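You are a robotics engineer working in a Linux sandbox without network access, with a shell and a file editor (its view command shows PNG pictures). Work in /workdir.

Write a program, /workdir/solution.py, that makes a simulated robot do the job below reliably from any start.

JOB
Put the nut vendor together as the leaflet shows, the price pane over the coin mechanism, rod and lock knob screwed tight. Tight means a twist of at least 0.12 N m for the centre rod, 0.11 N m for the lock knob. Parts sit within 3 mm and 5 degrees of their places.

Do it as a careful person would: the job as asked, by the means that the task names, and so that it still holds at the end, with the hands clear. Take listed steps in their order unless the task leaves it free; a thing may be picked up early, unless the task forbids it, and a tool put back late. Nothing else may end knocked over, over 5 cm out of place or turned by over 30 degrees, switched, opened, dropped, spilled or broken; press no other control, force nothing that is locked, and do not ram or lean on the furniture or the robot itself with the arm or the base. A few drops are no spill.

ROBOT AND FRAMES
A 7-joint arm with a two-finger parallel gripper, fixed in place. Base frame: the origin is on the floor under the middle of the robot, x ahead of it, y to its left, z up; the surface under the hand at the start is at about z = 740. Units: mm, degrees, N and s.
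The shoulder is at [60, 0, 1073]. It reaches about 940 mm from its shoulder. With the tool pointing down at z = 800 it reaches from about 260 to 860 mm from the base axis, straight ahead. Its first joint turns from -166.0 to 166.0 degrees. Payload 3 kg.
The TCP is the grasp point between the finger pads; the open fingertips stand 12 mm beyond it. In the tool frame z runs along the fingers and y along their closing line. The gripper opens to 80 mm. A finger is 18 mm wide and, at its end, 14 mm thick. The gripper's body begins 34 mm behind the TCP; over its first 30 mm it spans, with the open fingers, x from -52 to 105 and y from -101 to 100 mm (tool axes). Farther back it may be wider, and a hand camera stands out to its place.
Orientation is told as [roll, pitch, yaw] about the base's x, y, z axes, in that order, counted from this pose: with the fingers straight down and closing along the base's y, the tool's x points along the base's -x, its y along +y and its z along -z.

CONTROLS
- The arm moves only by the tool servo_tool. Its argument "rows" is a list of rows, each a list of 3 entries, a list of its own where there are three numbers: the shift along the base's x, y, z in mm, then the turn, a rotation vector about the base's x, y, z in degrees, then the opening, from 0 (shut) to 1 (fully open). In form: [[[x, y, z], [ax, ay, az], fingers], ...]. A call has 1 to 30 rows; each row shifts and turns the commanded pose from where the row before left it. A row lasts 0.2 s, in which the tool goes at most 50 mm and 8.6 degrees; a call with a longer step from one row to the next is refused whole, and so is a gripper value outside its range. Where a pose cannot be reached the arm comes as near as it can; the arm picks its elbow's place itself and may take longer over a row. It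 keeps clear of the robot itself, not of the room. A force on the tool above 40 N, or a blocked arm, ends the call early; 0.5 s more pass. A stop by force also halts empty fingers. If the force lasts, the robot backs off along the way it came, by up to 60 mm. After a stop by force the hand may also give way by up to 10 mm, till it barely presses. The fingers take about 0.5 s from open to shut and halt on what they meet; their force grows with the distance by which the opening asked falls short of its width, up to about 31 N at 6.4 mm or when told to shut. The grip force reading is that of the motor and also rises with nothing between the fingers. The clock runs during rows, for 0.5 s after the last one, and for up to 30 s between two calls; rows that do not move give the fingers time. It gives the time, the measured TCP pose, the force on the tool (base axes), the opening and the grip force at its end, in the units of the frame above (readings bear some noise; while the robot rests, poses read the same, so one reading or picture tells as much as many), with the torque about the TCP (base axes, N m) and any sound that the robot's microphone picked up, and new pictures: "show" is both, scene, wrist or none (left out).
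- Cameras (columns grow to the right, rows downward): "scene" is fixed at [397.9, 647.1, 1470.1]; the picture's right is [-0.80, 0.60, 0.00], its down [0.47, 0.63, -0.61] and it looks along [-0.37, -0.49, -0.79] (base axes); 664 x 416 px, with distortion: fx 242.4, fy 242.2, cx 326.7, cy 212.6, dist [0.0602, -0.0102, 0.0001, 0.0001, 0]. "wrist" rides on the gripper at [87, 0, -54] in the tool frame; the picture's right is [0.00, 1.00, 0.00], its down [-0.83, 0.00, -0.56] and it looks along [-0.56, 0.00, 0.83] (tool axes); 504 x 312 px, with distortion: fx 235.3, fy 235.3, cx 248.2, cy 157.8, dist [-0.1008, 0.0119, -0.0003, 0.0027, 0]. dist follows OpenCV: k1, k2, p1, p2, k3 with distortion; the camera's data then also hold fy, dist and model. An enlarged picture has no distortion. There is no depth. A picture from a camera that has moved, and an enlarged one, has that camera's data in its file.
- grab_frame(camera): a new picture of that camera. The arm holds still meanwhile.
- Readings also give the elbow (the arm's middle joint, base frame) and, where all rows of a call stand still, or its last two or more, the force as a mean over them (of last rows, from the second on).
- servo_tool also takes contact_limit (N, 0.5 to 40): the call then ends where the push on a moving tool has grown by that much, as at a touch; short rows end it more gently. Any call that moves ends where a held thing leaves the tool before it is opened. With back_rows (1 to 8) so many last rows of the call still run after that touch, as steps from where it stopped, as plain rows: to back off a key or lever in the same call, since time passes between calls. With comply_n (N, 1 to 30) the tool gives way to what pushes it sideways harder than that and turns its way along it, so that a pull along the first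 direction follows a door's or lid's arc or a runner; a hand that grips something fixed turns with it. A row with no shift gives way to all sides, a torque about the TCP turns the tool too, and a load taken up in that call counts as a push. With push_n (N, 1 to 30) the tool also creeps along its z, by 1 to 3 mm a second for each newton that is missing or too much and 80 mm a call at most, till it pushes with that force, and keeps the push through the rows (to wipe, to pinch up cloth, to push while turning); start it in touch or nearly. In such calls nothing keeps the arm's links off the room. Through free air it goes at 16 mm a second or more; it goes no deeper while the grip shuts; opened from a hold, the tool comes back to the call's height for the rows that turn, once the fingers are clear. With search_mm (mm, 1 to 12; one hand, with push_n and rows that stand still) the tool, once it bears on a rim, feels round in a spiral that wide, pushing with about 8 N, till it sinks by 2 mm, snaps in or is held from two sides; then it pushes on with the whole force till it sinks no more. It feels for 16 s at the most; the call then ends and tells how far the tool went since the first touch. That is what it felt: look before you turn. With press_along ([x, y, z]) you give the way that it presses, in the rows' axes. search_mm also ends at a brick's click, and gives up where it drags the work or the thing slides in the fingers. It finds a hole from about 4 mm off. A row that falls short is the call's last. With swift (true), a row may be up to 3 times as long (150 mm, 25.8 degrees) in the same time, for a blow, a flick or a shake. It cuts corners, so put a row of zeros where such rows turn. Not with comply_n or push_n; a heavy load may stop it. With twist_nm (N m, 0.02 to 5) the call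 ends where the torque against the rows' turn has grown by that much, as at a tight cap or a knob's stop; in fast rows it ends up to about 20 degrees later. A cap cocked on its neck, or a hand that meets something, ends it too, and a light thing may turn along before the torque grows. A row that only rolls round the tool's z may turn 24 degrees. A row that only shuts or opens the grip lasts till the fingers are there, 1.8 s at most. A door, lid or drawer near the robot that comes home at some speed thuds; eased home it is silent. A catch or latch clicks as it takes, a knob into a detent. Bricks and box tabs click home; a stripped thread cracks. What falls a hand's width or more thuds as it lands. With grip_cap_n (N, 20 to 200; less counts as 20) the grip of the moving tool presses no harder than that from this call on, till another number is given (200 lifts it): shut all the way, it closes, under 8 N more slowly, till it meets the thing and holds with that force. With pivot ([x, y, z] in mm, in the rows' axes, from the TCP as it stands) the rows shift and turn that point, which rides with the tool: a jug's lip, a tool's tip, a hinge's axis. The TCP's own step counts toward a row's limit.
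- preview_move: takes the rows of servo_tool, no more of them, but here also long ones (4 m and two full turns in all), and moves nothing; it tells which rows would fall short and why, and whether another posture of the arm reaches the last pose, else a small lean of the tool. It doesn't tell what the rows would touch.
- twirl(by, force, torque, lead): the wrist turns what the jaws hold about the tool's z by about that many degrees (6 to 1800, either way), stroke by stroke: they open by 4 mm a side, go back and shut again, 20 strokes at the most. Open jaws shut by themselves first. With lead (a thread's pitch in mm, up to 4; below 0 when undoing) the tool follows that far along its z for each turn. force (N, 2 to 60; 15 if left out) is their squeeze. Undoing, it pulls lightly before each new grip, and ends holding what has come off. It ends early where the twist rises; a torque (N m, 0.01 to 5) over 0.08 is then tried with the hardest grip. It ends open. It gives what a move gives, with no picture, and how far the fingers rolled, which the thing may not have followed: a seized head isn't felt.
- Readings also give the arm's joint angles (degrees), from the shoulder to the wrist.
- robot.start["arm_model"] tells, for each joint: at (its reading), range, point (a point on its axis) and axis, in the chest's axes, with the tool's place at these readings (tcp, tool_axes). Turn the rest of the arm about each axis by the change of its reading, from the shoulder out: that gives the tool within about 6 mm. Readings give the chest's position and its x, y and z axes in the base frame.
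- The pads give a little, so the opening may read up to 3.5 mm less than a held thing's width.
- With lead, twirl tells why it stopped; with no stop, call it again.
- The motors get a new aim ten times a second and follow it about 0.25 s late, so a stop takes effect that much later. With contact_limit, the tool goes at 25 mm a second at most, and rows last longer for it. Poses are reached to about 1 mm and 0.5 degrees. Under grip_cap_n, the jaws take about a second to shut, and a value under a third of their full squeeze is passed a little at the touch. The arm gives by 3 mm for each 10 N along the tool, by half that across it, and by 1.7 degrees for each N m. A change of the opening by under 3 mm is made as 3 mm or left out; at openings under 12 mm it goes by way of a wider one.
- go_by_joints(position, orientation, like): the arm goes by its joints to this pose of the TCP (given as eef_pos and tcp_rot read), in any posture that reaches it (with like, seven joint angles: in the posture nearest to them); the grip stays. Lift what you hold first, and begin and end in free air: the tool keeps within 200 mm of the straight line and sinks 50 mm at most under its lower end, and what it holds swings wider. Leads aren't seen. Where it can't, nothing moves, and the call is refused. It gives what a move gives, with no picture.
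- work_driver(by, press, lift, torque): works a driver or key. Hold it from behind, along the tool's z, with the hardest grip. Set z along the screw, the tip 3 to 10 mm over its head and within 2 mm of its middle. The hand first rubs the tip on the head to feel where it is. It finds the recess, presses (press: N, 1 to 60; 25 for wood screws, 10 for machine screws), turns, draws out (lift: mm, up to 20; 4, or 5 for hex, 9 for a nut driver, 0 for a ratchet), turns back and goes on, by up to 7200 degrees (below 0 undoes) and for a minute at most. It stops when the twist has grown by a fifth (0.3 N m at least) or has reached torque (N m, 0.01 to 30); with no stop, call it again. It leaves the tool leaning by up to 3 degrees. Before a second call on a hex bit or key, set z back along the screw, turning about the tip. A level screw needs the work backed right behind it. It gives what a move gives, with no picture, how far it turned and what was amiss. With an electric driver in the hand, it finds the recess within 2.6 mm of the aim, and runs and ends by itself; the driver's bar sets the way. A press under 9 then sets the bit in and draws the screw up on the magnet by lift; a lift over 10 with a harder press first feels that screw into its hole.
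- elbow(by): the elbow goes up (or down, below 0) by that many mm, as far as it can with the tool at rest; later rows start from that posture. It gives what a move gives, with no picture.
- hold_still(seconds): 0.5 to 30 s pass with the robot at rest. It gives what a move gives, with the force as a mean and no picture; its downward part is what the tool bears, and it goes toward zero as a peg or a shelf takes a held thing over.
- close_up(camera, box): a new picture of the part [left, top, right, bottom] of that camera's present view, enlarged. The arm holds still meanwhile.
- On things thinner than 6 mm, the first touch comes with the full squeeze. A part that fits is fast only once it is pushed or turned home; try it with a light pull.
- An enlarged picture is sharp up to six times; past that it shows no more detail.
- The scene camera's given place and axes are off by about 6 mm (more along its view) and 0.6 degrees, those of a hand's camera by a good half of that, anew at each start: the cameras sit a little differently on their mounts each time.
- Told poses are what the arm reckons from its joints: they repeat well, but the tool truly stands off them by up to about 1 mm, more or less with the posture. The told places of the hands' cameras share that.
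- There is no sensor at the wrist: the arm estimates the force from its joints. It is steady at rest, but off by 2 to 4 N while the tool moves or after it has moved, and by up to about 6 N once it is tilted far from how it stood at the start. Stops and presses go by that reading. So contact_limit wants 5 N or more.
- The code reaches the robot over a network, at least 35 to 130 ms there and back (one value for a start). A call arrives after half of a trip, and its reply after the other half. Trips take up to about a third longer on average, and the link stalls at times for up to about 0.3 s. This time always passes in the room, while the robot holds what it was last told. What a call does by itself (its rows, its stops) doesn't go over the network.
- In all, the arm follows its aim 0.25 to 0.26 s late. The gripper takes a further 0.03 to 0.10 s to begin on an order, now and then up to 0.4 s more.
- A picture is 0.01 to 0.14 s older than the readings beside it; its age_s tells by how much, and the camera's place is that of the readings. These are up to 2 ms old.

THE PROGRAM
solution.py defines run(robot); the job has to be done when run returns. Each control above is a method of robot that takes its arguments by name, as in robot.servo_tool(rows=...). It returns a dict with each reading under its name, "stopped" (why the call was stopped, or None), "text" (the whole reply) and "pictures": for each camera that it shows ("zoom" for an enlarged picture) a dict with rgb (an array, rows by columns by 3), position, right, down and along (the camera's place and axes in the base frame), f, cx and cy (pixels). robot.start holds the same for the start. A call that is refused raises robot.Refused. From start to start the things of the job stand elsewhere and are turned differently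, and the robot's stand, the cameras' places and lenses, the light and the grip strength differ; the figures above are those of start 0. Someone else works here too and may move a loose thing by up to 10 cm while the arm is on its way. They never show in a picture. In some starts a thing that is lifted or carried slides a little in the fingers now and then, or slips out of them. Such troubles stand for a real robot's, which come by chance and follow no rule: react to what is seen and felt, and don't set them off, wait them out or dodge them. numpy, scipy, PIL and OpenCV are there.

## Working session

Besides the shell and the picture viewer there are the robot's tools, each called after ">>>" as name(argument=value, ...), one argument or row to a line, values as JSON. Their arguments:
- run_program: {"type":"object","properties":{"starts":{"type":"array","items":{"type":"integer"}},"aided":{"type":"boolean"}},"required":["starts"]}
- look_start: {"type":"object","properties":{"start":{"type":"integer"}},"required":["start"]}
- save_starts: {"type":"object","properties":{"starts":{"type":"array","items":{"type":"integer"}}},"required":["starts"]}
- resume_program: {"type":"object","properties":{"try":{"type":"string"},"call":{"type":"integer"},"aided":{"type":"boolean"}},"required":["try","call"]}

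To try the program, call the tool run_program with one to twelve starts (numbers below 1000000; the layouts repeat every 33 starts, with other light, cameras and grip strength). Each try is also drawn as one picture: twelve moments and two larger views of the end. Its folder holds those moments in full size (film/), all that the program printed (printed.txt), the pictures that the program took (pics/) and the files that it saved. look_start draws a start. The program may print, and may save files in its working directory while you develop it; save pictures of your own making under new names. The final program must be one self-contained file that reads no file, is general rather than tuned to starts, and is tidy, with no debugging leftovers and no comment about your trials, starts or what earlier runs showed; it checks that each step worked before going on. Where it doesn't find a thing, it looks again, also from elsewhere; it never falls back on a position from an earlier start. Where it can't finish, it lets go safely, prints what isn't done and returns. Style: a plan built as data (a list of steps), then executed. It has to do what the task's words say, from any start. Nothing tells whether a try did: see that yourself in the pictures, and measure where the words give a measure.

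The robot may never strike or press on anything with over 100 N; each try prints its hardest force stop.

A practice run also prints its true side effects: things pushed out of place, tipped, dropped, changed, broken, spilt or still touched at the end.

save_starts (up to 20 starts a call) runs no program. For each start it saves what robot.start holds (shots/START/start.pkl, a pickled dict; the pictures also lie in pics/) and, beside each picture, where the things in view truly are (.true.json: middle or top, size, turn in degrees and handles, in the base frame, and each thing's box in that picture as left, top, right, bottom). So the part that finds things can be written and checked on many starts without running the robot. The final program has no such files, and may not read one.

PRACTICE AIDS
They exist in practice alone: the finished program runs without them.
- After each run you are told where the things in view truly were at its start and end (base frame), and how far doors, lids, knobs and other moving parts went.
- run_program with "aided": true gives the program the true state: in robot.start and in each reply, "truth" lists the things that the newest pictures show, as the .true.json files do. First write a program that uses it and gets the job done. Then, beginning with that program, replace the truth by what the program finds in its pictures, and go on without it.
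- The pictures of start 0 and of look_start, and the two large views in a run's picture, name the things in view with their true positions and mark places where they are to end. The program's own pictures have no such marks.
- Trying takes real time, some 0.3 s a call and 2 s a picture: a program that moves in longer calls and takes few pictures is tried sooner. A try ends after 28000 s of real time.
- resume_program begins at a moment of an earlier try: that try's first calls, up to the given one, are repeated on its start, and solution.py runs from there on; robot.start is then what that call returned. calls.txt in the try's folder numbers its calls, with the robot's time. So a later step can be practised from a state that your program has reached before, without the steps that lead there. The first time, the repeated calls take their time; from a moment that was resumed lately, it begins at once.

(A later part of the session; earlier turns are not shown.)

View /workdir/runs/053_start8/film.png

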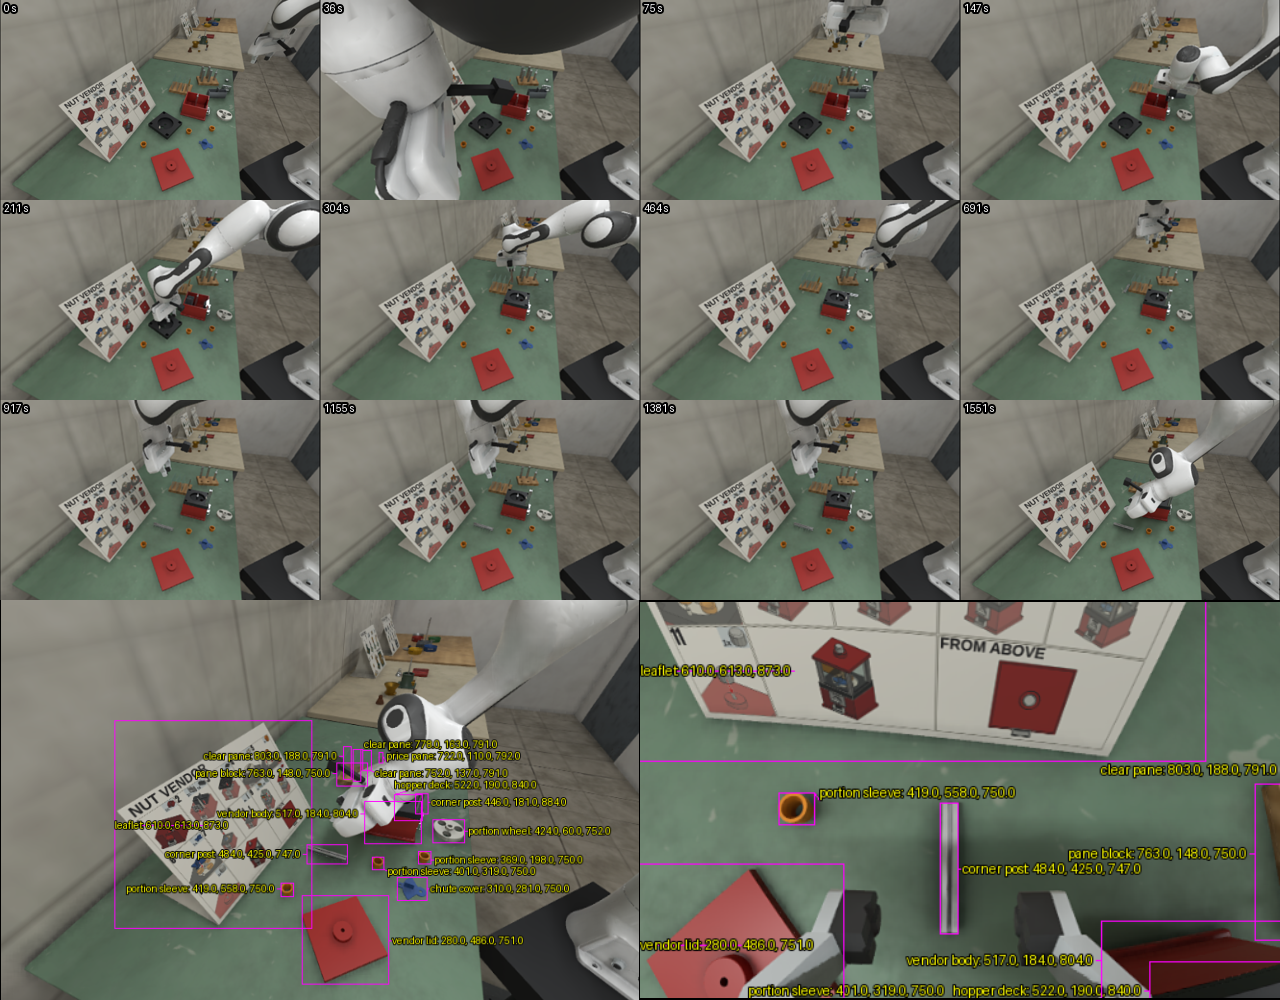

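```bash
cd /workdir && cat dev/p5_bench.py
```

```text
# ---------------------------------------------------------------- finding things

CELL = 4.0


def colour_classes(view):
    """Masks of the picture's colours, judged against the green of the table."""
    log = np.log(np.maximum(view.smooth, 0) + 4)
    green = log[..., 1] - (log[..., 0] + log[..., 2]) / 2
    table = (green > 0.11) & (green < 0.27) & (np.abs(log[..., 0] - log[..., 2]) < 0.28)
    if table.mean() < 0.03:
        return None
    log = log - np.median(log[table], 0)
    a, b, light = log[..., 0] - log[..., 1], log[..., 2] - log[..., 1], log.max(-1)
    plain = (a > 0.075) & (a < 0.33) & (b > 0.02) & (b < 0.35)
    yellow = (b < -0.65) & (a < 0.28 - 0.2 * b)
    return {"table": (np.abs(a) < 0.08) & (np.abs(b) < 0.08),
            "red": (a > 0.38) & (b > -0.1) & (b < 0.3),
            "orange": (b < -0.42) & (a > 0.3 - 0.2 * b),
            "yellow": yellow,
            "glass": (b > 0.05) & (a > -0.02) & (a < b - 0.02) | yellow,
            "wood": (a > 0.26) & (a < 0.56) & (b < -0.06) & (b > -0.5),
            "blue": (b > 0.3) & (a < 0.08),
            "white": plain & (light > 0.3),
            "paper": plain & (light > -0.05),
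            "dark": plain & (light < -0.08),
            "grey": plain | (light < -0.9)}


def silhouette(view, items):
    """A mask of the pixels that the shapes cover."""
    mask = np.zeros(view.rgb.shape[:2], np.uint8)
    for shape, T in items:
        for prism in shape.prisms:
            if not prism.cut:
                pixels = np.clip(view.project(apply(T, prism.corners)), -3000, 3000)
                cv2.fillConvexPoly(mask, cv2.convexHull(np.round(pixels).astype(np.int32)), 1)
    return cv2.dilate(mask, np.ones((5, 5), np.uint8)) > 0


def largest_patch(mask, opening):
    """The convex outline (cells) of a mask's largest piece."""
    mask = cv2.morphologyEx(mask.astype(np.uint8), cv2.MORPH_OPEN, np.ones((opening, opening), np.uint8))
    contours = cv2.findContours(mask, cv2.RETR_EXTERNAL, cv2.CHAIN_APPROX_SIMPLE)[0]
    return cv2.convexHull(max(contours, key=cv2.contourArea)) if contours else None


class Chart:
    """What wide views show, laid out on a level grid round the robot."""

    ORIGIN, SIZE = np.array([-500.0, -1100.0]), (420, 550)

    def __init__(self, views, table=None):
        self.views = [(view, classes) for view, classes in zip(views, map(colour_classes, views)) if classes]
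        self.xy = self.ORIGIN + CELL * np.stack(np.meshgrid(*map(np.arange, self.SIZE)), -1)
        self.table = table
        if table is None:
            self.table = np.zeros(self.xy.shape[:2], np.uint8)
            outline = largest_patch(self.layer("table", 0) > 0.4, 7)
            if outline is not None:
                cv2.fillConvexPoly(self.table, outline, 1)

    def layer(self, colour, height, others=()):
        """How surely each cell shows the colour at that height, leaving out what the others hide."""
        points = np.dstack([self.xy, np.full(self.xy.shape[:2], TABLE + height)])
        total, weight = np.zeros((2, *points.shape[:2]))
        for view, classes in self.views:
            free = ~silhouette(view, [*view.screens, *others])
            pair = np.dstack([classes[colour] & free, free]).astype(np.float32)
            got = cv2.remap(pair, view.project(points).astype(np.float32), None, cv2.INTER_LINEAR)
            steep = unit(view.eye - points)[..., 2] ** 4
            total, weight = total + steep * got[..., 0], weight + steep * got[..., 1]
        return (total / (weight + 0.01)).astype(np.float32)

    def on_table(self, point):
        cell = np.round((point[:2] - self.ORIGIN) / CELL).astype(int)
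        return (cell >= 0).all() and (cell < self.SIZE).all() and self.table[cell[1], cell[0]] > 0

    def candidates(self, kind, others, level, count=7):
        """Rough poses at which the colours suggest such a part, the likeliest first."""
        width, length, middle, height = kind.patch
        layer = self.layer(kind.colour, level - TABLE + height, others)
        layer *= cv2.erode(self.table, np.ones((7, 7), np.uint8))
        half = int(np.hypot(width, length) / 2 / CELL) + 5
        offsets = CELL * np.stack(np.meshgrid(*[np.arange(-half, half + 1)] * 2), -1)
        yaws = np.arange(0, 90 if width == length else 180, 10)
        scores = []
        for yaw in yaws:
            beyond = (np.abs(offsets @ pose(yaw=yaw)[:2, :2]) - (width / 2, length / 2)).max(-1)
            inside, ring = beyond <= 0, (beyond > 2) & (beyond < 16)
            scores.append(cv2.filter2D(layer, -1, inside / inside.sum() - 0.7 * ring / ring.sum()))
        best, yaw = np.max(scores, 0), yaws[np.argmax(scores, 0)]
        best[norm(self.xy - SHOULDER[:2]) > 930] = 0
        for shape, T in others:
            if shape is LEAFLET.shape:
                local = (self.xy - T[:2, 3]) @ T[:2, :2]
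                best[((local > shape.low[:2] - 25) & (local < shape.high[:2] + 25)).all(-1)] = 0
        for _ in range(count):
            cell = np.unravel_index(best.argmax(), best.shape)
            if best[cell] < 0.08:
                return
            yield pose(*self.xy[cell], level, yaw[cell]) @ pose(0, -middle)
            best[norm(self.xy - self.xy[cell]) < 20 + 0.5 * max(width, length)] = 0

    def near_side(self, mask):
        """The pose of that side of a mask's largest piece which faces the robot; None if there is no long one."""
        outline = largest_patch(mask, 3)
        if outline is None:
            return None
        corners = self.ORIGIN + CELL * cv2.approxPolyDP(outline, 3, True)[:, 0]
        sides = [((a + b) / 2, b - a) for a, b in zip(corners, np.roll(corners, -1, 0))]
        middle, along = max(sides, key=lambda side: np.linalg.det([side[1], unit(side[0] - SHOULDER[:2])]))
        return pose(*middle, TABLE, np.degrees(np.arctan2(along[1], along[0]))) if norm(along) > 200 else None

    def leaflet(self):
        """The pose of the leaflet's lower edge."""
        paper = ((self.layer("paper", 0) > 0.45) & (self.table > 0)).astype(np.uint8)
        return self.near_side(cv2.morphologyEx(paper, cv2.MORPH_CLOSE, np.ones((3, 3), np.uint8)))


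class Thing:
    """A part, where it stood at first and is now believed to be, the level on which it stands and what it stands in."""

    def __init__(self, kind, T, level=TABLE, carrier=None):
        self.kind, self.shape, self.first = kind, kind.shape, T
        self.pose, self.level, self.carrier = T, level, carrier
        self.astray = False

    @property
    def root(self):
        return self.carrier.root if self.carrier else self

    @property
    def middle(self):
        return apply(self.pose, self.shape.middle)

    @property
    def corners(self):
        return apply(self.pose, self.shape.corners)


def ring_pose(r, angle, z, tilt):
    return tool_pose((SHOULDER[0] + r * np.cos(np.radians(angle)), r * np.sin(np.radians(angle)), z), angle, tilt)


class Bench:
    """The arm, its camera and all that is known of the things on the table."""

    def __init__(self, robot):
        self.robot, self.arm = robot, Arm(robot)
        self.lens = robot.start["pictures"]["wrist"]
        self.camera = inv(self.arm.pose) @ View(self.lens).told
        self.mount = np.eye(4)
        self.things, self.chart = [], None
        self.held, self.in_hand = None, None

    def all(self, kind):
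        return [thing for thing in self.things if thing.kind is kind]

    def others(self, *left_out):
        """Shapes and poses of the things, but for the given ones."""
        if self.held:
            self.held.pose = self.arm.pose @ self.in_hand
        return [(thing.shape, thing.pose) for thing in self.things if thing not in left_out]

    def relocate(self, thing, T):
        """Notes a thing's new pose; what stands in it goes along."""
        for rider in self.things:
            if rider.carrier is thing:
                self.relocate(rider, T @ inv(thing.pose) @ rider.pose)
        thing.pose = T

    @contextlib.contextmanager
    def supposing(self):
        """Lets things be moved in thought; afterwards they are noted where they were."""
        noted = [(thing.pose, thing.level, thing.carrier) for thing in self.things]
        try:
            yield
        finally:
            for thing, state in zip(self.things, noted):
                thing.pose, thing.level, thing.carrier = state

    # ------------------------------------------------------------ moving

    def headroom(self, T):
        """How far the tool must rise from T to pass well over everything."""
        fingers = apply(T, finger_shape(round(self.arm.opening)).corners)
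        pieces = [fingers, *[apply(T, prism.corners) for prism in PALM.prisms]]
        pieces += [middle + WRIST * SIX_WAYS for middle in wrist_balls(T)]
        if self.held:
            pieces.append(apply(T @ self.in_hand, self.held.shape.corners))
        rise = TABLE + 25 - min(piece[:, 2].min() for piece in pieces)
        for shape, place in self.others(self.held):
            back = inv(upright(place, place[2, 3]))
            for piece in pieces:
                q = apply(back, piece)
                under = ((q.min(0) - 15 < shape.highs) & (q.max(0) + 15 > shape.lows))[:, :2].all(1)
                if under.any():
                    rise = max(rise, shape.highs[under, 2].max() + 18 - q[:, 2].min())
        return rise

    def route(self, goal):
        """Poses that lead up, over everything on the way, and down to the goal; a squat load is kept low."""
        start = self.arm.aim
        pace = 0.7 if self.held else 1
        climb = 22 if self.held and not self.held.shape.tall else 0
        gain = max(0, goal[2, 3] - start[2, 3])
        path = [start, *sweep(start, shifted(goal, (start[2, 3] - goal[2, 3]) * UP), pace)]
        needs = [max(z + self.headroom(within_reach(shifted(T, z * UP))) for z in {0, gain}) for T in path[1:]]
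        needs = np.maximum.accumulate([0, *needs, gain])
        rises = [(needs[k + 1:] - climb * np.arange(len(path) - k)).max() for k in range(len(path))]
        path = [within_reach(shifted(T, rise * UP)) for T, rise in zip(path, rises)]
        across = [T for A, B in zip(path, path[1:]) for T in line(A, B, 49)]
        poses = []
        for leg in (line(start, path[0]), across, line(path[-1], goal)):
            poses += eased((poses or [start])[-1], leg)
        return poses

    def unwind(self):
        """Rises well over everything and brings the joints back to their usual posture."""
        arm = self.arm
        clear = shifted(arm.aim, max(0, self.headroom(arm.aim)) * UP)
        high = shifted(arm.aim, (TABLE + (500 if self.held else 420) - arm.aim[2, 3]) * UP)
        high = farther(high, np.clip(radius(arm.at), 400, 600) - radius(arm.at))
        arm.follow(eased(arm.aim, [*line(arm.aim, within_reach(clear)), *line(within_reach(clear), high)]))
        arm.unwind(nudged(high, np.r_[0, 0, 0, (45 - twist(high)) * UP], high[:3, 3]))

    def travel(self, goal):
        """Goes to the goal; if the arm falls short, it tries once more from its usual posture."""
        arm = self.arm
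        for unwinding in (arm.wound_up(80 if self.held else 35), True):
            if unwinding:
                self.unwind()
            stopped = arm.follow(self.route(goal))
            if stopped:
                raise Trouble(f"the arm was stopped on its way ({stopped})")
            if norm(arm.error(goal)) < 6:
                return
        raise Trouble("the arm cannot get to its goal")

    def dip_to(self, goal):
        """Goes to a goal that may lie between taller things, feeling its way down there; False if it meets one."""
        depth = self.headroom(goal) - 15
        self.travel(within_reach(shifted(goal, depth * UP)) if depth > 0 else goal)
        return depth <= 0 or not self.arm.move(goal, 8, contact_limit=10)

    def aimed(self, point, distance, turned, tilt):
        """The tool's pose whose camera looks at the point from that distance."""
        T = tool_pose((0, 0, 0), bearing(point) + turned, tilt)
        return shifted(T, point - apply(T @ self.camera, (0, 0, distance)))

    def go_above(self, T):
        """Goes to T, or as near to it as the arm's reach and the things below allow."""
        self.travel(within_reach(shifted(T, max(0, self.headroom(T)) * UP)))

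    def overlook(self, point, turned=0):
        """Goes high over the point, to see it from as straight above as the arm allows."""
        poses = [self.aimed(point, (TABLE + 420 - point[2]) / np.cos(np.radians(34 - tilt)), turned, tilt)
                 for tilt in (30, 22, 14, 6, -2, -10)]
        self.travel(within_reach(next((T for T in poses if stretch(T) < 660), poses[-1])))

    # ------------------------------------------------------------ looking

    def pixels(self, points):
        """Where the points lie in the hand camera's plain picture."""
        q = apply(inv(self.arm.pose @ self.camera @ self.mount), points)
        q = q[:, :2] / np.maximum(q[:, 2:], 20)
        square_radius = np.minimum((q ** 2).sum(1, keepdims=True), 2)
        k1, k2 = self.lens["dist"][:2]
        q = q * (1 + k1 * square_radius + k2 * square_radius ** 2)
        return q * self.lens["f"] + (self.lens["cx"], self.lens["cy"])

    def picture(self, points=None, margin=8.0):
        """A view from the hand, enlarged so that it just holds the points with a margin (mm)."""
        size = np.array(self.lens["rgb"].shape[1::-1], float)
        middle, half = size / 2, size / 2
        if points is not None:
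            around = margin * np.array([(1, 0, 0), (-1, 0, 0), (0, 1, 0), (0, -1, 0)])
            at = np.clip(self.pixels((points[:, None] + around).reshape(-1, 3)), 0, size)
            half = size / 2 * np.clip((np.ptp(at, axis=0) / size).max(), 1 / 6, 1)
            middle = np.clip((at.min(0) + at.max(0)) / 2, half, size - half)
        box = np.clip(np.r_[middle - half, middle + half], 0, np.r_[size, size]).round(1).tolist()
        shot = self.robot.close_up(camera="wrist", box=box)["pictures"]["zoom"]
        return View(shot, self.mount, [(finger_shape(round(self.arm.width)), self.arm.pose)])

    def in_good_view(self, points):
        eye = self.arm.pose @ self.camera
        q = apply(inv(eye), points)
        steep = unit(eye[:3, 3] - points)[:, 2].min() > 0.8
        return steep and q[:, 2].min() > 150 and (np.abs(q[:, :2] / q[:, 2:] + (0, 0.12)) < (0.75, 0.38)).all()

    def inspect(self, kind, rough, others, turned=0):
        """Takes a close look at a place where such a part may stand."""
        corners = apply(rough, kind.shape.corners)
        if turned or not self.in_good_view(corners):
            self.overlook(corners.mean(0), turned)
        slack = ON_TABLE if self.all(BODY) else UNCALIBRATED
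        return match(self.picture(corners, 30), kind, rough, 24, others, any_yaw=True, slack=slack)

    def find(self, kind, chart, others, turned=0, level=TABLE):
        """The pose of such a part among what the chart suggests, or None."""
        for rough in chart.candidates(kind, others, level):
            found = self.inspect(kind, rough, others, turned)
            if found.share >= kind.enough and found.points > 30:
                return found.pose
        return None

    def draw_chart(self, offset=0):
        """Looks over the whole table, from an inner ring of places and then from an outer one."""
        views = []
        way = 1 if bearing(self.arm.at) < 0 else -1
        for angle in way * np.arange(-80, 81, 40) + offset:
            self.travel(ring_pose(400, angle, 1170, 20))
            views.append(self.picture())
        self.chart = Chart(views)
        for angle in way * np.arange(104, -105, -26) + offset:
            if self.chart.on_table(ring_pose(720, angle, 0, 0)[:3, 3]):
                self.travel(ring_pose(650, angle, 1130, 14))
                views.append(self.picture())
        self.chart = Chart(views)

    def calibrate(self, body):
        """Finds how the camera really sits on the hand, from views of the body from four sides."""
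        views = []
        body.pose = upright(body.pose, TABLE)
        for turned, tilt, distance in ((170, 28, 285), (90, 0, 285), (10, -20, 285), (-80, 0, 285), (0, 25, 370)):
            T = self.aimed(body.middle, distance, turned, tilt)
            T = T if reachable(T) else self.aimed(body.middle, distance, turned, tilt / 4 + 8)
            if reachable(T):
                self.go_above(T)
                views.append(self.picture(body.corners))
        seen = [match(view, BODY, body.pose, 14, slack=UNCALIBRATED).pose for view in views]

        def mount(values):
            return frame(turn(values[3:6]), values[:3])

        def place(k, values):
            T = shifted(nudged(body.pose, values[6:12], body.middle), values[12 + 3 * k:15 + 3 * k])
            return views[k].pose @ inv(views[k].told @ mount(values)) @ T

        slack = np.r_[3, 3, 3, 0.3, 0.3, 0.3, ON_TABLE, [0.25] * 3 * len(views)]
        values = np.r_[np.zeros(12), np.ravel([T[:3, 3] - body.pose[:3, 3] for T in seen])]
        items = [(view, body.shape, functools.partial(place, k), ()) for k, view in enumerate(views)]
        values, good, counts = adjust(items, slack, values, (6, 5, 4, 3, 2, 1.5, 1.5))
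        if len(views) < 2 or good.sum() < 0.4 * counts.sum():
            raise Trouble("the camera could not be calibrated on the body")
        self.mount, body.pose = mount(values), nudged(body.pose, values[6:12], body.middle)
        for view, _ in self.chart.views:
            view.pose = view.told @ self.mount

    def yellowness(self, pane, views):
        """The share of yellow where a pane at that pose would bear the price label."""
        label = apply(pane, [(x, 0, z) for x in range(-36, 37, 6) for z in range(50, 79, 4)])
        total, weight = 0.0, 0.02
        for view, classes in views:
            at = view.project(label)
            u, v = np.round(at[view.within(at) & ~view.hidden(label)]).astype(int).T
            facing = abs(unit(view.eye - label[0]) @ pane[:3, 1]) * view.scale(label[0]) / len(label)
            total, weight = total + facing * classes["yellow"][v, u].sum(), weight + facing * len(u)
        return total / weight

    def add(self, kind, T):
        """Notes a thing, and with a rack the parts that stand in it."""
        thing = Thing(kind, T)
        self.things.append(thing)
        if kind is POST_RACK:
            self.things += [Thing(POST, T @ pose(x, y, 5), TABLE + 5, thing) for x, y in POST_HOLES]
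            self.things.append(Thing(ROD, T @ pose(*ROD_HOLE, 5), TABLE + 5, thing))
        if kind is PANE_RACK:
            places = sorted((T @ pose(0, y, 5) for y in SLOTS), key=lambda at: -self.yellowness(at, self.chart.views))
            self.things += [Thing(PANE if k else PRICE_PANE, at, TABLE + 5, thing) for k, at in enumerate(places)]
        return thing

    def take_stock(self):
        """Finds all parts; what is missed is looked for again from other places."""
        missing = [BODY, LID, DECK, POST_RACK, PANE_RACK, DRAWER, WHEEL, COVER, SLEEVE, SLEEVE, SLEEVE, MECHANISM, KNOB]
        for offset, turned in ((0, 0), (13, 50), (-9, -50)):
            self.draw_chart(offset)
            leaflet = None if self.all(LEAFLET) else self.chart.leaflet()
            if leaflet is not None:
                self.add(LEAFLET, leaflet)
            for kind in list(missing):
                T = self.find(kind, self.chart, self.others(), turned)
                if T is not None:
                    missing.remove(kind)
                    thing = self.add(kind, T)
                    if kind is BODY:
                        self.calibrate(thing)
            if not missing:
                return
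        raise Trouble("not found: " + ", ".join(kind.name for kind in missing))

    def recheck(self, thing, span=6):
        """Looks at a thing where it should stand and notes its exact pose; False if it is gone, None if hidden."""
        view = self.picture(thing.corners, span + 2)
        found = match(view, thing.kind, upright(thing.pose, thing.level), span, self.others(thing))
        if found.points < 40 or (self.held and found.points < 250 and found.share < 0.8):
            return None
        if found.share < thing.kind.enough:
            return False
        self.relocate(thing, found.pose)
        return True

    def locate(self, thing):
        """Makes sure where a thing stands, with a free view of it."""
        self.overlook(thing.middle)
        if not self.recheck(thing, 12):
            self.seek(thing)

    def room(self, thing, T):
        """The distance from the thing's footprint, were it at T, to the other things; 0 near the table's edge."""
        shape = thing.shape
        if not all(map(self.chart.on_table, apply(T, shape.corners + 25 * np.sign(shape.corners))[::2])):
            return 0
        footprint = apply(T, list(itertools.product(*np.linspace(shape.low, shape.high, 8).T[:2], [1.0])))
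        return min(other.shape.distance(apply(inv(other.pose), footprint))
                   for other in self.things if other is not thing and not other.carrier)

    def free_places(self, part, ample=70):
        """Poses on the table within easy reach where the part has room, near ones with ample room first."""
        yaws = (0, 45, 90, 135) if part.kind.period else (0,)
        grid = itertools.product(range(360, 700, 40), range(-100, 101, 5), yaws)
        places = [pose(*ring_pose(r, angle, TABLE, 0)[:3, 3], angle + yaw) for r, angle, yaw in grid]
        rooms = [(self.room(part, T), T) for T in places]
        rooms.sort(key=lambda pair: norm(pair[1][:3, 3] - part.middle) / 10 - min(pair[0], ample))
        return [T for room, T in rooms if room > 12]

    def seek(self, thing):
        """Finds a thing that is not where it stood: near that place, else anywhere on the table."""
        group = [other for other in self.things if other.root is thing.root]
        for turned in (0, 70, -60, None):
            if turned is None:
                self.draw_chart(7)
            else:
                self.overlook(thing.middle, turned)
            chart = self.chart if turned is None else Chart([self.picture()], self.chart.table)
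            T = self.find(thing.kind, chart, self.others(*group), turned or 0, thing.level)
            if T is not None:
                period = thing.kind.period or 1
                T = T @ pose(yaw=period * round((yaw_of(thing.pose) - yaw_of(T)) / period))
                self.relocate(thing.root, T @ inv(thing.pose) @ thing.root.pose)
                return
        raise Trouble(f"the {thing.kind.name} cannot be found")

    def ground(self, point, others):
        """A pose on whatever lies uppermost under the point."""
        column = np.r_[point[:2], TABLE] + np.arange(230)[:, None] * UP
        solid = [column[shape.holds(apply(inv(T), column)), 2].max(initial=TABLE)
                 for shape, T in others if not shape.clear]
        return pose(*point[:2], max(solid))

    def views_round(self, middle, size):
        """A view from above and two slanting ones of what lies within `size` of a point."""
        around = middle + (size + 20) * SIX_WAYS
        self.overlook(middle)
        views = [self.picture(around)]
        for turned in (0, 90):
            self.go_above(self.aimed(middle, 300, turned, 0))
            views.append(self.picture(around))
        return views

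    def survey(self, part, place):
        """The likeliest pose of a part that lies near the place in any way."""
        size = norm(part.shape.high - part.shape.low) / 2
        views = self.views_round(place[:3, 3] + (0.2 if part.shape.clear else 0.7) * size * UP, size)
        leans = part.kind.leans if part.shape.clear else (0, *part.kind.leans)
        fits = [match_fallen(views, part.kind, lean, place, self.others(part)) for lean in leans]
        return max(fits, key=lambda found: found.share)

    def fallen_pose(self, part, point):
        """The pose of a part that has fallen near the point, once it is in the middle of the views; else None."""
        fits, enough = [], part.kind.enough_fallen
        while len(fits) < 3:
            found = self.survey(part, self.ground(point, self.others(part)))
            fits.append(found)
            before, point = point, apply(found.pose, part.shape.middle)
            if found.share < 0.7 * enough or (found.share > enough and norm((point - before)[:2]) < 14):
                break
        best = max(fits, key=lambda found: found.share)
        return best.pose if best.share > enough else None

    def way_back(self, part):
        """Points from where a part is believed to be, a little way toward where it first stood."""
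        back = (part.first[:3, 3] - part.middle) * (1, 1, 0)
        return [part.middle + length * unit(back) for length in range(0, min(int(norm(back)) + 1, 180), 45)]

    def coloured_places(self, part, near):
        """Where a part's colour shows, near its believed place or anywhere; the look is taken once they are needed."""
        views = []
        for turned in (0, 90) if near else ():
            self.overlook(np.r_[part.middle[:2], TABLE], turned)
            views.append(self.picture())
        if not near:
            self.draw_chart(7)
        chart = Chart(views, self.chart.table) if near else self.chart
        known = self.others(part, *self.all(POST_RACK), *self.all(PANE_RACK))
        yield from (apply(T, (0, part.kind.patch[2], 0)) for T in chart.candidates(part.kind, known, TABLE, 3))

    def search(self, part, *places):
        """Looks for a fallen part at the places in turn and notes how it lies; False if it is not found."""
        poses = (self.fallen_pose(part, point) for point in itertools.chain(*places))
        T = next((T for T in poses if T is not None), None)
        if T is None:
            return False
        if part.kind is PRICE_PANE:
            views = Chart([self.picture()], self.chart.table).views
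            T = max(T, T @ upended(part.shape), key=lambda way_up: self.yellowness(way_up, views))
        if abs(lean_of(T)) < 5:
            T = upright(T, TABLE if T[2, 3] < TABLE + 2 else T[2, 3])
        if not (part.carrier and T[2, 2] == 1 and norm(T[:3, 3] - part.pose[:3, 3]) < 4):
            part.carrier, part.level = None, T[2, 3]
        part.pose = T
        return True

    def slot_of(self, pane):
        """A pane's first pose on its rack."""
        return inv(self.all(PANE_RACK)[0].first) @ pane.first

    def search_rack(self, pane):
        """Looks whether a pane stands in its slot or leans from about there, and notes it; False if it does neither."""
        rack = self.all(PANE_RACK)[0]
        self.locate(rack)
        slot = rack.pose @ self.slot_of(pane)
        views = self.views_round(apply(slot, pane.shape.middle), 60)
        stances = [(0, 0, lean) for lean in (-5, 0, 5)]
        stances += [(side * y, 13, side * (0.55 * y - 27)) for side in (-1, 1) for y in range(-6, 25, 6)]
        fits = [fit(views, PANE_SIDES, slot @ frame(turn((lean, 0, 0)), (0, y, z)), (1.5, 1.5, 1.5, 2, 0.7, 1),
                    self.others(pane), about=np.zeros(3), axes=slot[:3, :3], reaches=(5, 4, 3, 2.5, 2, 2))
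                for y, z, lean in stances]
        found = max(fits, key=lambda found: found.share)
        if found.share < 0.43:
            return False
        pane.pose, pane.carrier = (slot, rack) if abs(lean_of(found.pose)) < 9 else (found.pose, None)
        pane.level = pane.pose[2, 3]
        return True
```

```bash
cd /workdir && cat dev/p6_grasp.py; grep -E "^(319|320|321|322|323|508|509|510|573|574|575) " runs/053_start8/arm.txt | cut -c1-260
```

```text
# ---------------------------------------------------------------- choosing a grasp

ANY = tuple(np.arange(7.5, 360, 15))
TILTS = (0, 8, -8, 16, -16, 22, -22, 28, -28, 31, 34, -34, 37, 40, -40, 46, -46, 52, -52, -60)
HOVER = 45.0

# at: the TCP on the part; yaws: the tool's yaws there; spare: how much wider than the part the fingers open
# skew: how far the fingers come down askew on a thin wall, which turns to them as they close
Grip = namedtuple("Grip", "at yaws width spare skew", defaults=(0,))

GRIPS = {
    MECHANISM.name: [Grip((0, -1.8, 49.3), (0, 180), 8.5, 14), Grip((0, 0, 40), (90, 270), 59.7, 14)],
    DRAWER.name: [Grip((0, 0, 66), (90, 270), 4, 16), Grip((0, 0, 46), (0, 180), 40.3, 14)],
    DECK.name: [Grip((x, y, 24.5), yaws, 23.9, 11)
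                for x, y, yaws in ((53, 0, (90, 270)), (-53, 0, (90, 270)), (0, 53, (0, 180)))],
    WHEEL.name: [Grip((0, 0, 27), ANY, 22.2, 14)],
    SLEEVE.name: [Grip((0, 0, 26.5), ANY, 27, 14)],
    COVER.name: [Grip((0, -28, 17), (90, 270), 3.4, 16)],
    ROD.name: [Grip((0, 0, 80), ANY, 16, 12)],
    POST.name: [Grip((0, 0, 107), (0, 90, 180, 270), 13.8, 12)],
    PANE.name: [Grip((0, 0, 89), (0, 180), 3, 15)],
    PRICE_PANE.name: [Grip((0, 0, 89), (0, 180), 3, 15)],
    LID.name: [Grip((0, 0, 23), (0, 90, 180, 270), 39.3, 14)],
    KNOB.name: [Grip((0, 0, 15), ANY, 27, 14)],
}


def skewed(kind, offsets=(0,), skews=(-22, 22, -45, 45)):
    """Variants of a part's first grip, askew and off its middle."""
    grip = GRIPS[kind.name][0]
    return [grip._replace(at=(x, *grip.at[1:]), spare=grip.spare + 32 * np.tan(np.radians(abs(skew))), skew=skew)
            for x in offsets for skew in (0, *skews) if x or skew]


# grips that only serve to move a part on the table
MAKESHIFTS = {
    MECHANISM.name: skewed(MECHANISM, (0, -16, 16)),
    DRAWER.name: skewed(DRAWER),
    COVER.name: [Grip((0, -28, 17), (0, 180), 21.2, 12), *skewed(COVER)],
    POST.name: skewed(POST, skews=(-11, 11)),
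    LID.name: [Grip((0, 0, 23), ANY, 39.3, 14)],
    KNOB.name: [Grip((0, 0, 21), ANY, 27, 14)],
}

# grips on a part that lies: across it, or on its two ends; yaws count from its x
LYING_GRIPS = {
    MECHANISM.name: [Grip((0, 0, 32), (0, 180), 59.7, 14), Grip((0, 0, 20), (0, 180), 59.7, 14),
                     Grip((0, -2, 22), (90, 270), 44, 14)],
    DRAWER.name: [Grip((0, 0, 61), (0, 180), 4, 16)],
    SLEEVE.name: [Grip((0, 0, 15), (0, 180), 27, 12), Grip((0, 0, 10), (90, 270), 20.2, 16)],
    ROD.name: [Grip((0, 0, z), (0, 180), 16, 12) for z in (71, 40, 10)],
    POST.name: [Grip((0, 0, z), (0, 180), 13.8, 12) for z in (84, 100, 55)],
    KNOB.name: [Grip((0, 0, 11), (0, 180), 27, 12), Grip((0, 0, 9.5), (90, 270), 19.1, 12)],
}

# pick, tool: the tool's pose on the part before and after the fingers close
# turn: the part's yaw on its seat; early: how far above the seat it is let go; side: from where the hand comes
Grasp = namedtuple("Grasp", "cost grip pick tool turn early side", defaults=(UP,))


def grips_of(kind, makeshift):
    return GRIPS[kind.name] + (MAKESHIFTS.get(kind.name, []) if makeshift else [])


def grip_pose(grip, yaw, tilt):
    """The tool's pose on the part; tilted fingers reach no lower than upright ones."""
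    T = tool_pose(grip.at, yaw, tilt)
    return shifted(T, (grip.at[2] - 11.5 - apply(T, [(-9, 0, 11.5), (9, 0, 11.5)])[:, 2].min()) * UP)


def release_opening(grip):
    return max(grip.width + 9, 12.5)


def clearance(T, opening, items, pads=True):
    """The least distance from the hand at T to the shapes and the table; below 0 if they meet.

    The wrist's distance counts for less, as its place is known only roughly.
    """
    fingers, balls = finger_shape(round(opening), pads), wrist_balls(T)
    tips = apply(T, np.vstack([p.corners for p in (*PALM.prisms, *fingers.prisms)]))
    least, drops = tips[:, 2].min() - TABLE, np.array([0, 1, 2, 4, 8])
    for shape, place in items:
        back = inv(place)
        least = min(least, (shape.distance(apply(back, balls)) - WRIST - 10) / 4)
        q = apply(back, tips)
        if least > 0 and (q.min(0) < shape.high + 12).all() and (q.max(0) > shape.low - 12).all():
            walls = apply(inv(back @ T), shape.walls[shape.walls[:, 2] > q[:, 2].min() - 12])
            sunk = shape.holds(np.vstack([q - drop * UP for drop in drops])).reshape(len(drops), -1).any(1)
            least = min(least, PALM.distance(walls, 12), fingers.distance(walls, 12), *(drops[sunk] - 1))
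    return least


def strain(T, rise):
    """How awkward the arm is at T and `rise` above it; infinite if it cannot get there."""
    if not (reachable(T) and reachable(shifted(T, rise * UP))):
        return np.inf
    reach = max(0, stretch(T) - 670, 270 - stretch(T)) / 8
    return reach + max(0, -20 - bend(T)) / 4 + max(0, abs(twist(T) - 45) - 110) / 12 + abs(twist(T)) / 150


def crowding(gap):
    return np.inf if gap < 0.4 else 6 / (gap + 1) if gap < 12 else 0.0


def room_to_take(kind, start, grip, tool, others):
    """The open hand's clearance from the part itself and from the others."""
    T, opening = start @ tool, grip.width + grip.spare
    return min(clearance(T, opening, [(kind.shape, start)], pads=False), clearance(T, opening, others))


def likenesses(kind, T):
    """The poses that a fallen part at T may be taken to have; one that can roll has its x level in them."""
    if T[2, 2] > 0.85 or kind.period > 90:
        return [T]
    T = T @ pose(yaw=np.degrees(np.arctan2(-T[2, 0], T[2, 1])))
    if kind is POST:
        return [T, T @ upended(kind.shape)]
    return [T @ pose(yaw=yaw) for yaw in range(0, 180 if T[2, 2] < -0.98 else 1, 30)]


def lying_tools(kind, lean):
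    """Grips and tool poses on a part that lies at that lean, with the fingers' tips below the gripped point."""
    T = kind.shape.resting(lean)
    for grip, depth in itertools.product(LYING_GRIPS.get(kind.name, ()), (9, 3)):
        x, y, z = apply(T, grip.at)
        for yaw, tilt in itertools.product(grip.yaws, (46, 38, 28, 14, 0, -14, -24, -40)):
            if yaw % 180 == 0 or abs(T[2, 2]) < 0.3:
                above = grip._replace(at=(x, y, max(z - depth, 2) + 11.5))
                yield grip, inv(T) @ grip_pose(above, yaw - 90, tilt), 9 - depth


def fallen_grasps(kind, start, others):
    """The ways to take a part that lies or leans, the easiest first: each is a pose of the part and a grasp."""
    ways = []
    for T in likenesses(kind, start):
        usual = [(grip, grip_pose(grip, yaw, 0), 0) for grip in GRIPS[kind.name] for yaw in grip.yaws]
        for grip, tool, cost in usual if T[2, 2] > 0.85 else lying_tools(kind, np.degrees(np.arctan2(*T[2, 1:3]))):
            cost += strain(T @ tool, HOVER)
            if cost < np.inf:
                cost += crowding(room_to_take(kind, T, grip, tool, others))
                ways.append((T, Grasp(cost, grip, tool, tool, 0, 0)))
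    return sorted((way for way in ways if way[1].cost < np.inf), key=lambda way: way[1].cost)


def takeable(kind, start, others, spare=0):
    """Whether some grasp picks the part up, with that much room and reach to spare."""
    if abs(lean_of(start)) > 5:
        return bool(fallen_grasps(kind, start, others))
    tools = ((grip, grip_pose(grip, yaw + grip.skew, tilt))
             for tilt in TILTS for grip in grips_of(kind, True) for yaw in grip.yaws)
    return any(strain(farther(start, 2 * spare) @ tool, HOVER) < np.inf
               and crowding(room_to_take(kind, start, grip, tool, others) - spare) < np.inf for grip, tool in tools)


def choose_grasp(kind, start, seat, entry, others, shunned=()):
    """The easiest grasp with which a part can be both taken at `start` and brought to its seat, or None."""
    options = []
    for grip in grips_of(kind, makeshift=not entry):
        for yaw, tilt in itertools.product(grip.yaws, TILTS):
            tool = grip_pose(grip, yaw, tilt)
            taking = strain(start @ grip_pose(grip, yaw + grip.skew, tilt), HOVER) + abs(tilt) / 5 + max(0, -tilt) / 10
            taking += 4 * (grip not in GRIPS[kind.name]) + abs(grip.skew) / 10
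            taking += 8 * sum(norm(turn_between(tool, old)) < 40 for old in shunned)
            for turned in np.arange(0, 360, kind.period or 15) if taking < np.inf else ():
                cost = taking + strain(seat @ pose(yaw=turned) @ tool, entry + 15)
                options.append((cost, grip, yaw, tilt, turned))

    @functools.lru_cache(maxsize=None)
    def at_pick(grip, yaw, tilt):
        return crowding(room_to_take(kind, start, grip, grip_pose(grip, yaw + grip.skew, tilt), others))

    @functools.lru_cache(maxsize=None)
    def at_seat(grip, yaw, tilt, turned):
        T = seat @ pose(yaw=turned) @ grip_pose(grip, yaw, tilt)
        cheapest = (np.inf, 0)
        for early in (0, 1, 2, 4, 7, 10):
            if early <= 0.3 * entry and 1.5 * early < cheapest[0]:
                gap = clearance(shifted(T, early * UP), release_opening(grip), others)
                cheapest = min(cheapest, (crowding(gap) + 1.5 * early, early))
        return cheapest

    best = None
    for cost, grip, yaw, tilt, turned in sorted(options):
        if cost >= (best.cost if best else np.inf):
            break
        if at_pick(grip, yaw, tilt) < np.inf:
            same = (grip, (yaw + turned) % 360, tilt, 0) if grip.yaws is ANY else (grip, yaw, tilt, turned)
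            placing, early = at_seat(*same)
            cost += at_pick(grip, yaw, tilt) + placing
            if cost < (best.cost if best else np.inf):
                pick, tool = grip_pose(grip, yaw + grip.skew, tilt), grip_pose(grip, yaw, tilt)
                best = Grasp(cost, grip, pick, tool, turned, early)
    return best


# ---------------------------------------------------------------- sliding a pane that lies

PRESS = Grip((0, 0, 15.3), tuple(range(0, 360, 15)), 38, 0)
PRESSES = [(yaw, tilt) for tilt in (0, 12, -12, 25, -25, 40, -40, 55, -55) for yaw in PRESS.yaws]
STRIDE = 24.0
OVERHANG = 26.0
SCOOP = 20.0


def lying_frame(T):
    """A frame on the table under the middle of a pane that lies at T, with its y toward the pane's foot."""
    return pose(*apply(T, PANE.shape.middle)[:2], TABLE, np.degrees(np.arctan2(T[0, 2], -T[1, 2])))


def press_spots(T):
    """Where to press on a pane that lies at T: on its middle or, if it slopes, below that; else to one side."""
    downhill = T[:3, 1] * np.sign(T[2, 1]) * (1, 1, 0)
    best = 16 * unit(downhill) * (norm(downhill) > 0.1)
    others = [lying_frame(T)[:3, :2] @ (x, y) for x in (-32, 0, 32) for y in (-28, 0, 28) if x or y]
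    return [shifted(lying_frame(T), aside) for aside in (best, *sorted(others, key=lambda aside: norm(aside - best)))]


def press_room(spot, press, others):
    """The hand's clearance when its fingertips press on a pane at the spot; 0 if it cannot get there."""
    T = spot @ grip_pose(PRESS, *press)
    return clearance(shifted(T, 5 * UP), PRESS.width, others) if strain(T, 30) < np.inf else 0


def best_press(spots, others):
    """The tool's pose on a spot that leaves the hand most room at all the spots, with little tilt."""
    def merit(press):
        return -crowding(min(press_room(spot, press, others) for spot in spots)) - abs(press[1]) / 50

    return grip_pose(PRESS, *max(PRESSES, key=merit))


class Slideway:
    """A search for the way along which fingertips, pressed on a spot of a pane, can slide it to the table's edge.

    A node counts strides along and across that edge, and degrees of turn.
    """

    def __init__(self, bench, pane, spot, edge):
        self.chart, self.pane, self.spot, self.edge = bench.chart, pane, spot, edge
        self.others = bench.others(pane)
        self.standing = [thing for thing in bench.things if thing is not pane and not thing.carrier]
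        self.lying = inv(spot) @ lying_frame(pane.pose)
        self.footprint = np.array([(x, y, 0) for x in np.linspace(-51, 51, 15) for y in np.linspace(-47, 47, 15)])
        self.overlaps, self.room = (functools.lru_cache(maxsize=None)(test) for test in (self.overlaps, self.room))

    def place(self, node):
        return shifted(self.spot, STRIDE * self.edge[:3, :2] @ node[:2]) @ pose(yaw=node[2])

    def overlaps(self, node):
        """For each thing on the table, how much of the pane would be on it or next to it."""
        points = apply(self.place(node) @ self.lying, self.footprint)
        local = [(apply(inv(thing.pose), points)[:, :2], thing.shape) for thing in self.standing]
        return np.array([((q > shape.low[:2] - 6) & (q < shape.high[:2] + 6)).all(1).sum() for q, shape in local])

    def on_table(self, node, margin=50):
        return all(map(self.chart.on_table, apply(self.place(node) @ self.lying, margin * SIX_WAYS)))

    def room(self, node, tilt):
        return press_room(self.place(node), (0, tilt), self.others)

    def serves(self, press, gap, node):
        return self.room((*node[:2], (node[2] + press[0]) % 360), press[1]) > gap

    def passable(self, nodes, gap, tilt=90):
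        return any(all(self.serves(press, gap, node) for node in nodes) for press in PRESSES if abs(press[1]) <= tilt)

    def at_edge(self, node):
        """Whether the pane's top faces the edge there, with room for the arm beside the robot."""
        T = inv(self.edge) @ self.place(node) @ self.lying
        aside = abs(T[0, 3] - apply(inv(self.edge), SHOULDER)[0])
        facing = T[1, 1] if self.pane.kind is PRICE_PANE else abs(T[1, 1])
        return (facing > 0.99 and T[1, 3] < 100 and 320 < aside < 500
                and not any(self.overlaps((node[0], node[1] - strides, node[2])).any() for strides in (0, 3))
                and self.on_table((node[0], node[1] + 4, node[2]), 130))

    def nodes(self):
        """The cheapest way that never moves farther onto anything and soon leaves tight places, or None."""
        moves = [(i, j, 0) for i in (-1, 0, 1) for j in (-1, 0, 1) if i or j] + [(0, 0, -15), (0, 0, 15)]
        queue, reached = [(0.0, [(0, 0, 0)])], set()
        while queue:
            cost, way = heapq.heappop(queue)
            node = way[-1]
            if node in reached or not self.passable(way[-2:], 1):
                continue
            reached.add(node)
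            if self.at_edge(node):
                return way
            toll = 1 + 12 * self.overlaps(node).any() + 5 * (not self.passable([node], 6, 25))
            for i, j, turned in moves:
                after = (node[0] + i, node[1] + j, (node[2] + turned) % 360)
                if after not in reached and (self.overlaps(after) <= self.overlaps(node)).all():
                    if self.on_table(after) or (j > 0 and not self.on_table(node)):
                        heapq.heappush(queue, (cost + toll * (np.hypot(i, j) or 1), [*way, after]))
        return None

    def legs(self, way):
        """The way cut into lists of places that one hold of the hand serves; roomy and upright holds come first."""
        while len(way) > 1:
            demand = next(demand for demand in ((6, 25), (3, 25), (6,), (1,)) if self.passable(way[:2], *demand))
            count = max(count for count in range(2, len(way) + 1) if self.passable(way[:count], *demand))
            yield [self.place(node) for node in way[:count]]
            way = way[count - 1:]
320 866.3 dip_to/travel servo_tool 23 at[465.3, 409.4, 819.0] rot[0.7, 46.7, -133.9] q[3, 35, 38, 124, -159, 20, -42] F[0.3, -0.6, 0.4] M[-0.07, -0.33, -0.14] w26.2 joints allow a turn about the tool's z of: [230.0, -170.0] | the forearm leant on something, up
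321 867.2 recover/fingers servo_tool 1 at[465.8, 409.5, 818.0] rot[0.7, 46.7, -133.9] q[3, 35, 38, 124, -159, 21, -42] F[0.5, 0.8, -0.2] M[-0.21, -0.33, -0.18] w36.4 joints allow a turn about the tool's z of: [230.0, -170.0] | the forearm leant on something, u
322 869.9 recover/move servo_tool 10 at[465.5, 408.8, 863.6] rot[0.7, 46.7, -133.9] q[2, 28, 39, 125, -156, 15, -42] F[0.6, -1.3, -1.5] M[0.11, -0.27, 0.17] w36.4 joints allow a turn about the tool's z of: [240.0, -180.0] | the forearm leant on something, up t
323 872.0 g/unwind servo_tool 11 at[464.9, 409.1, 863.0] rot[0.7, 46.6, -133.9] q[-18, 40, 57, 128, -144, 23, -66] F[0.1, -0.3, 0.1] M[0.11, -0.3, 0.1] w26.2 joints allow a turn about the tool's z of: [240.0, -180.0] | the forearm leant on something, up to 36 
508 1347.3 dip_to/travel servo_tool 23 at[464.9, 404.7, 801.3] rot[0.3, 46.2, -134.5] q[9, 35, 32, 123, -163, 21, -35] F[1.6, 0.1, 1.3] M[0.11, -0.25, 0.07] w26.2 joints allow a turn about the tool's z of: [230.0, -170.0] | the forearm leant on something, up t
509 1348.8 take/close_on servo_tool 9 at[465.3, 403.7, 786.8] rot[0.4, 46.3, -134.5] q[9, 37, 32, 123, -164, 22, -35] F[0.1, 0.2, 1.2] M[0.05, -0.3, 0.01] w26.2 joints allow a turn about the tool's z of: [230.0, -170.0] | the forearm leant on something, up to 
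510 1349.8 close_on/move servo_tool 6 at[468.7, 406.5, 789.2] rot[1.0, 47.0, -133.9] q[8, 38, 32, 122, -164, 23, -36] F[0.7, 0.1, -0.7] M[0.04, -0.2, 0.03] w26.2 joints allow a turn about the tool's z of: [230.0, -170.0] | the forearm leant on something, up to
573 1539.8 dip_to/move servo_tool 5 at[463.6, 404.1, 801.2] rot[-0.5, 46.0, -135.4] q[7, 36, 34, 124, -162, 21, -37] F[1.5, 1.1, 1.1] M[-0.07, -0.13, -0.04] w26.2 joints allow a turn about the tool's z of: [230.0, -170.0] | the forearm leant on something, up t
574 1541.0 take/close_on servo_tool 9 at[464.9, 405.5, 791.3] rot[0.2, 46.1, -135.0] q[7, 37, 33, 123, -162, 22, -38] F[0.8, 0.3, 1.7] M[0.02, -0.17, -0.02] w26.2 joints allow a turn about the tool's z of: [230.0, -170.0] | the forearm leant on something, up t
575 1542.1 close_on/move servo_tool 7 at[468.5, 408.8, 792.5] rot[0.7, 46.9, -134.5] q[8, 38, 33, 122, -163, 23, -38] F[-1.0, -0.7, 0.2] M[0.09, -0.42, 0.09] w26.2 joints allow a turn about the tool's z of: [230.0, -170.0] | the forearm leant on something, up 
```

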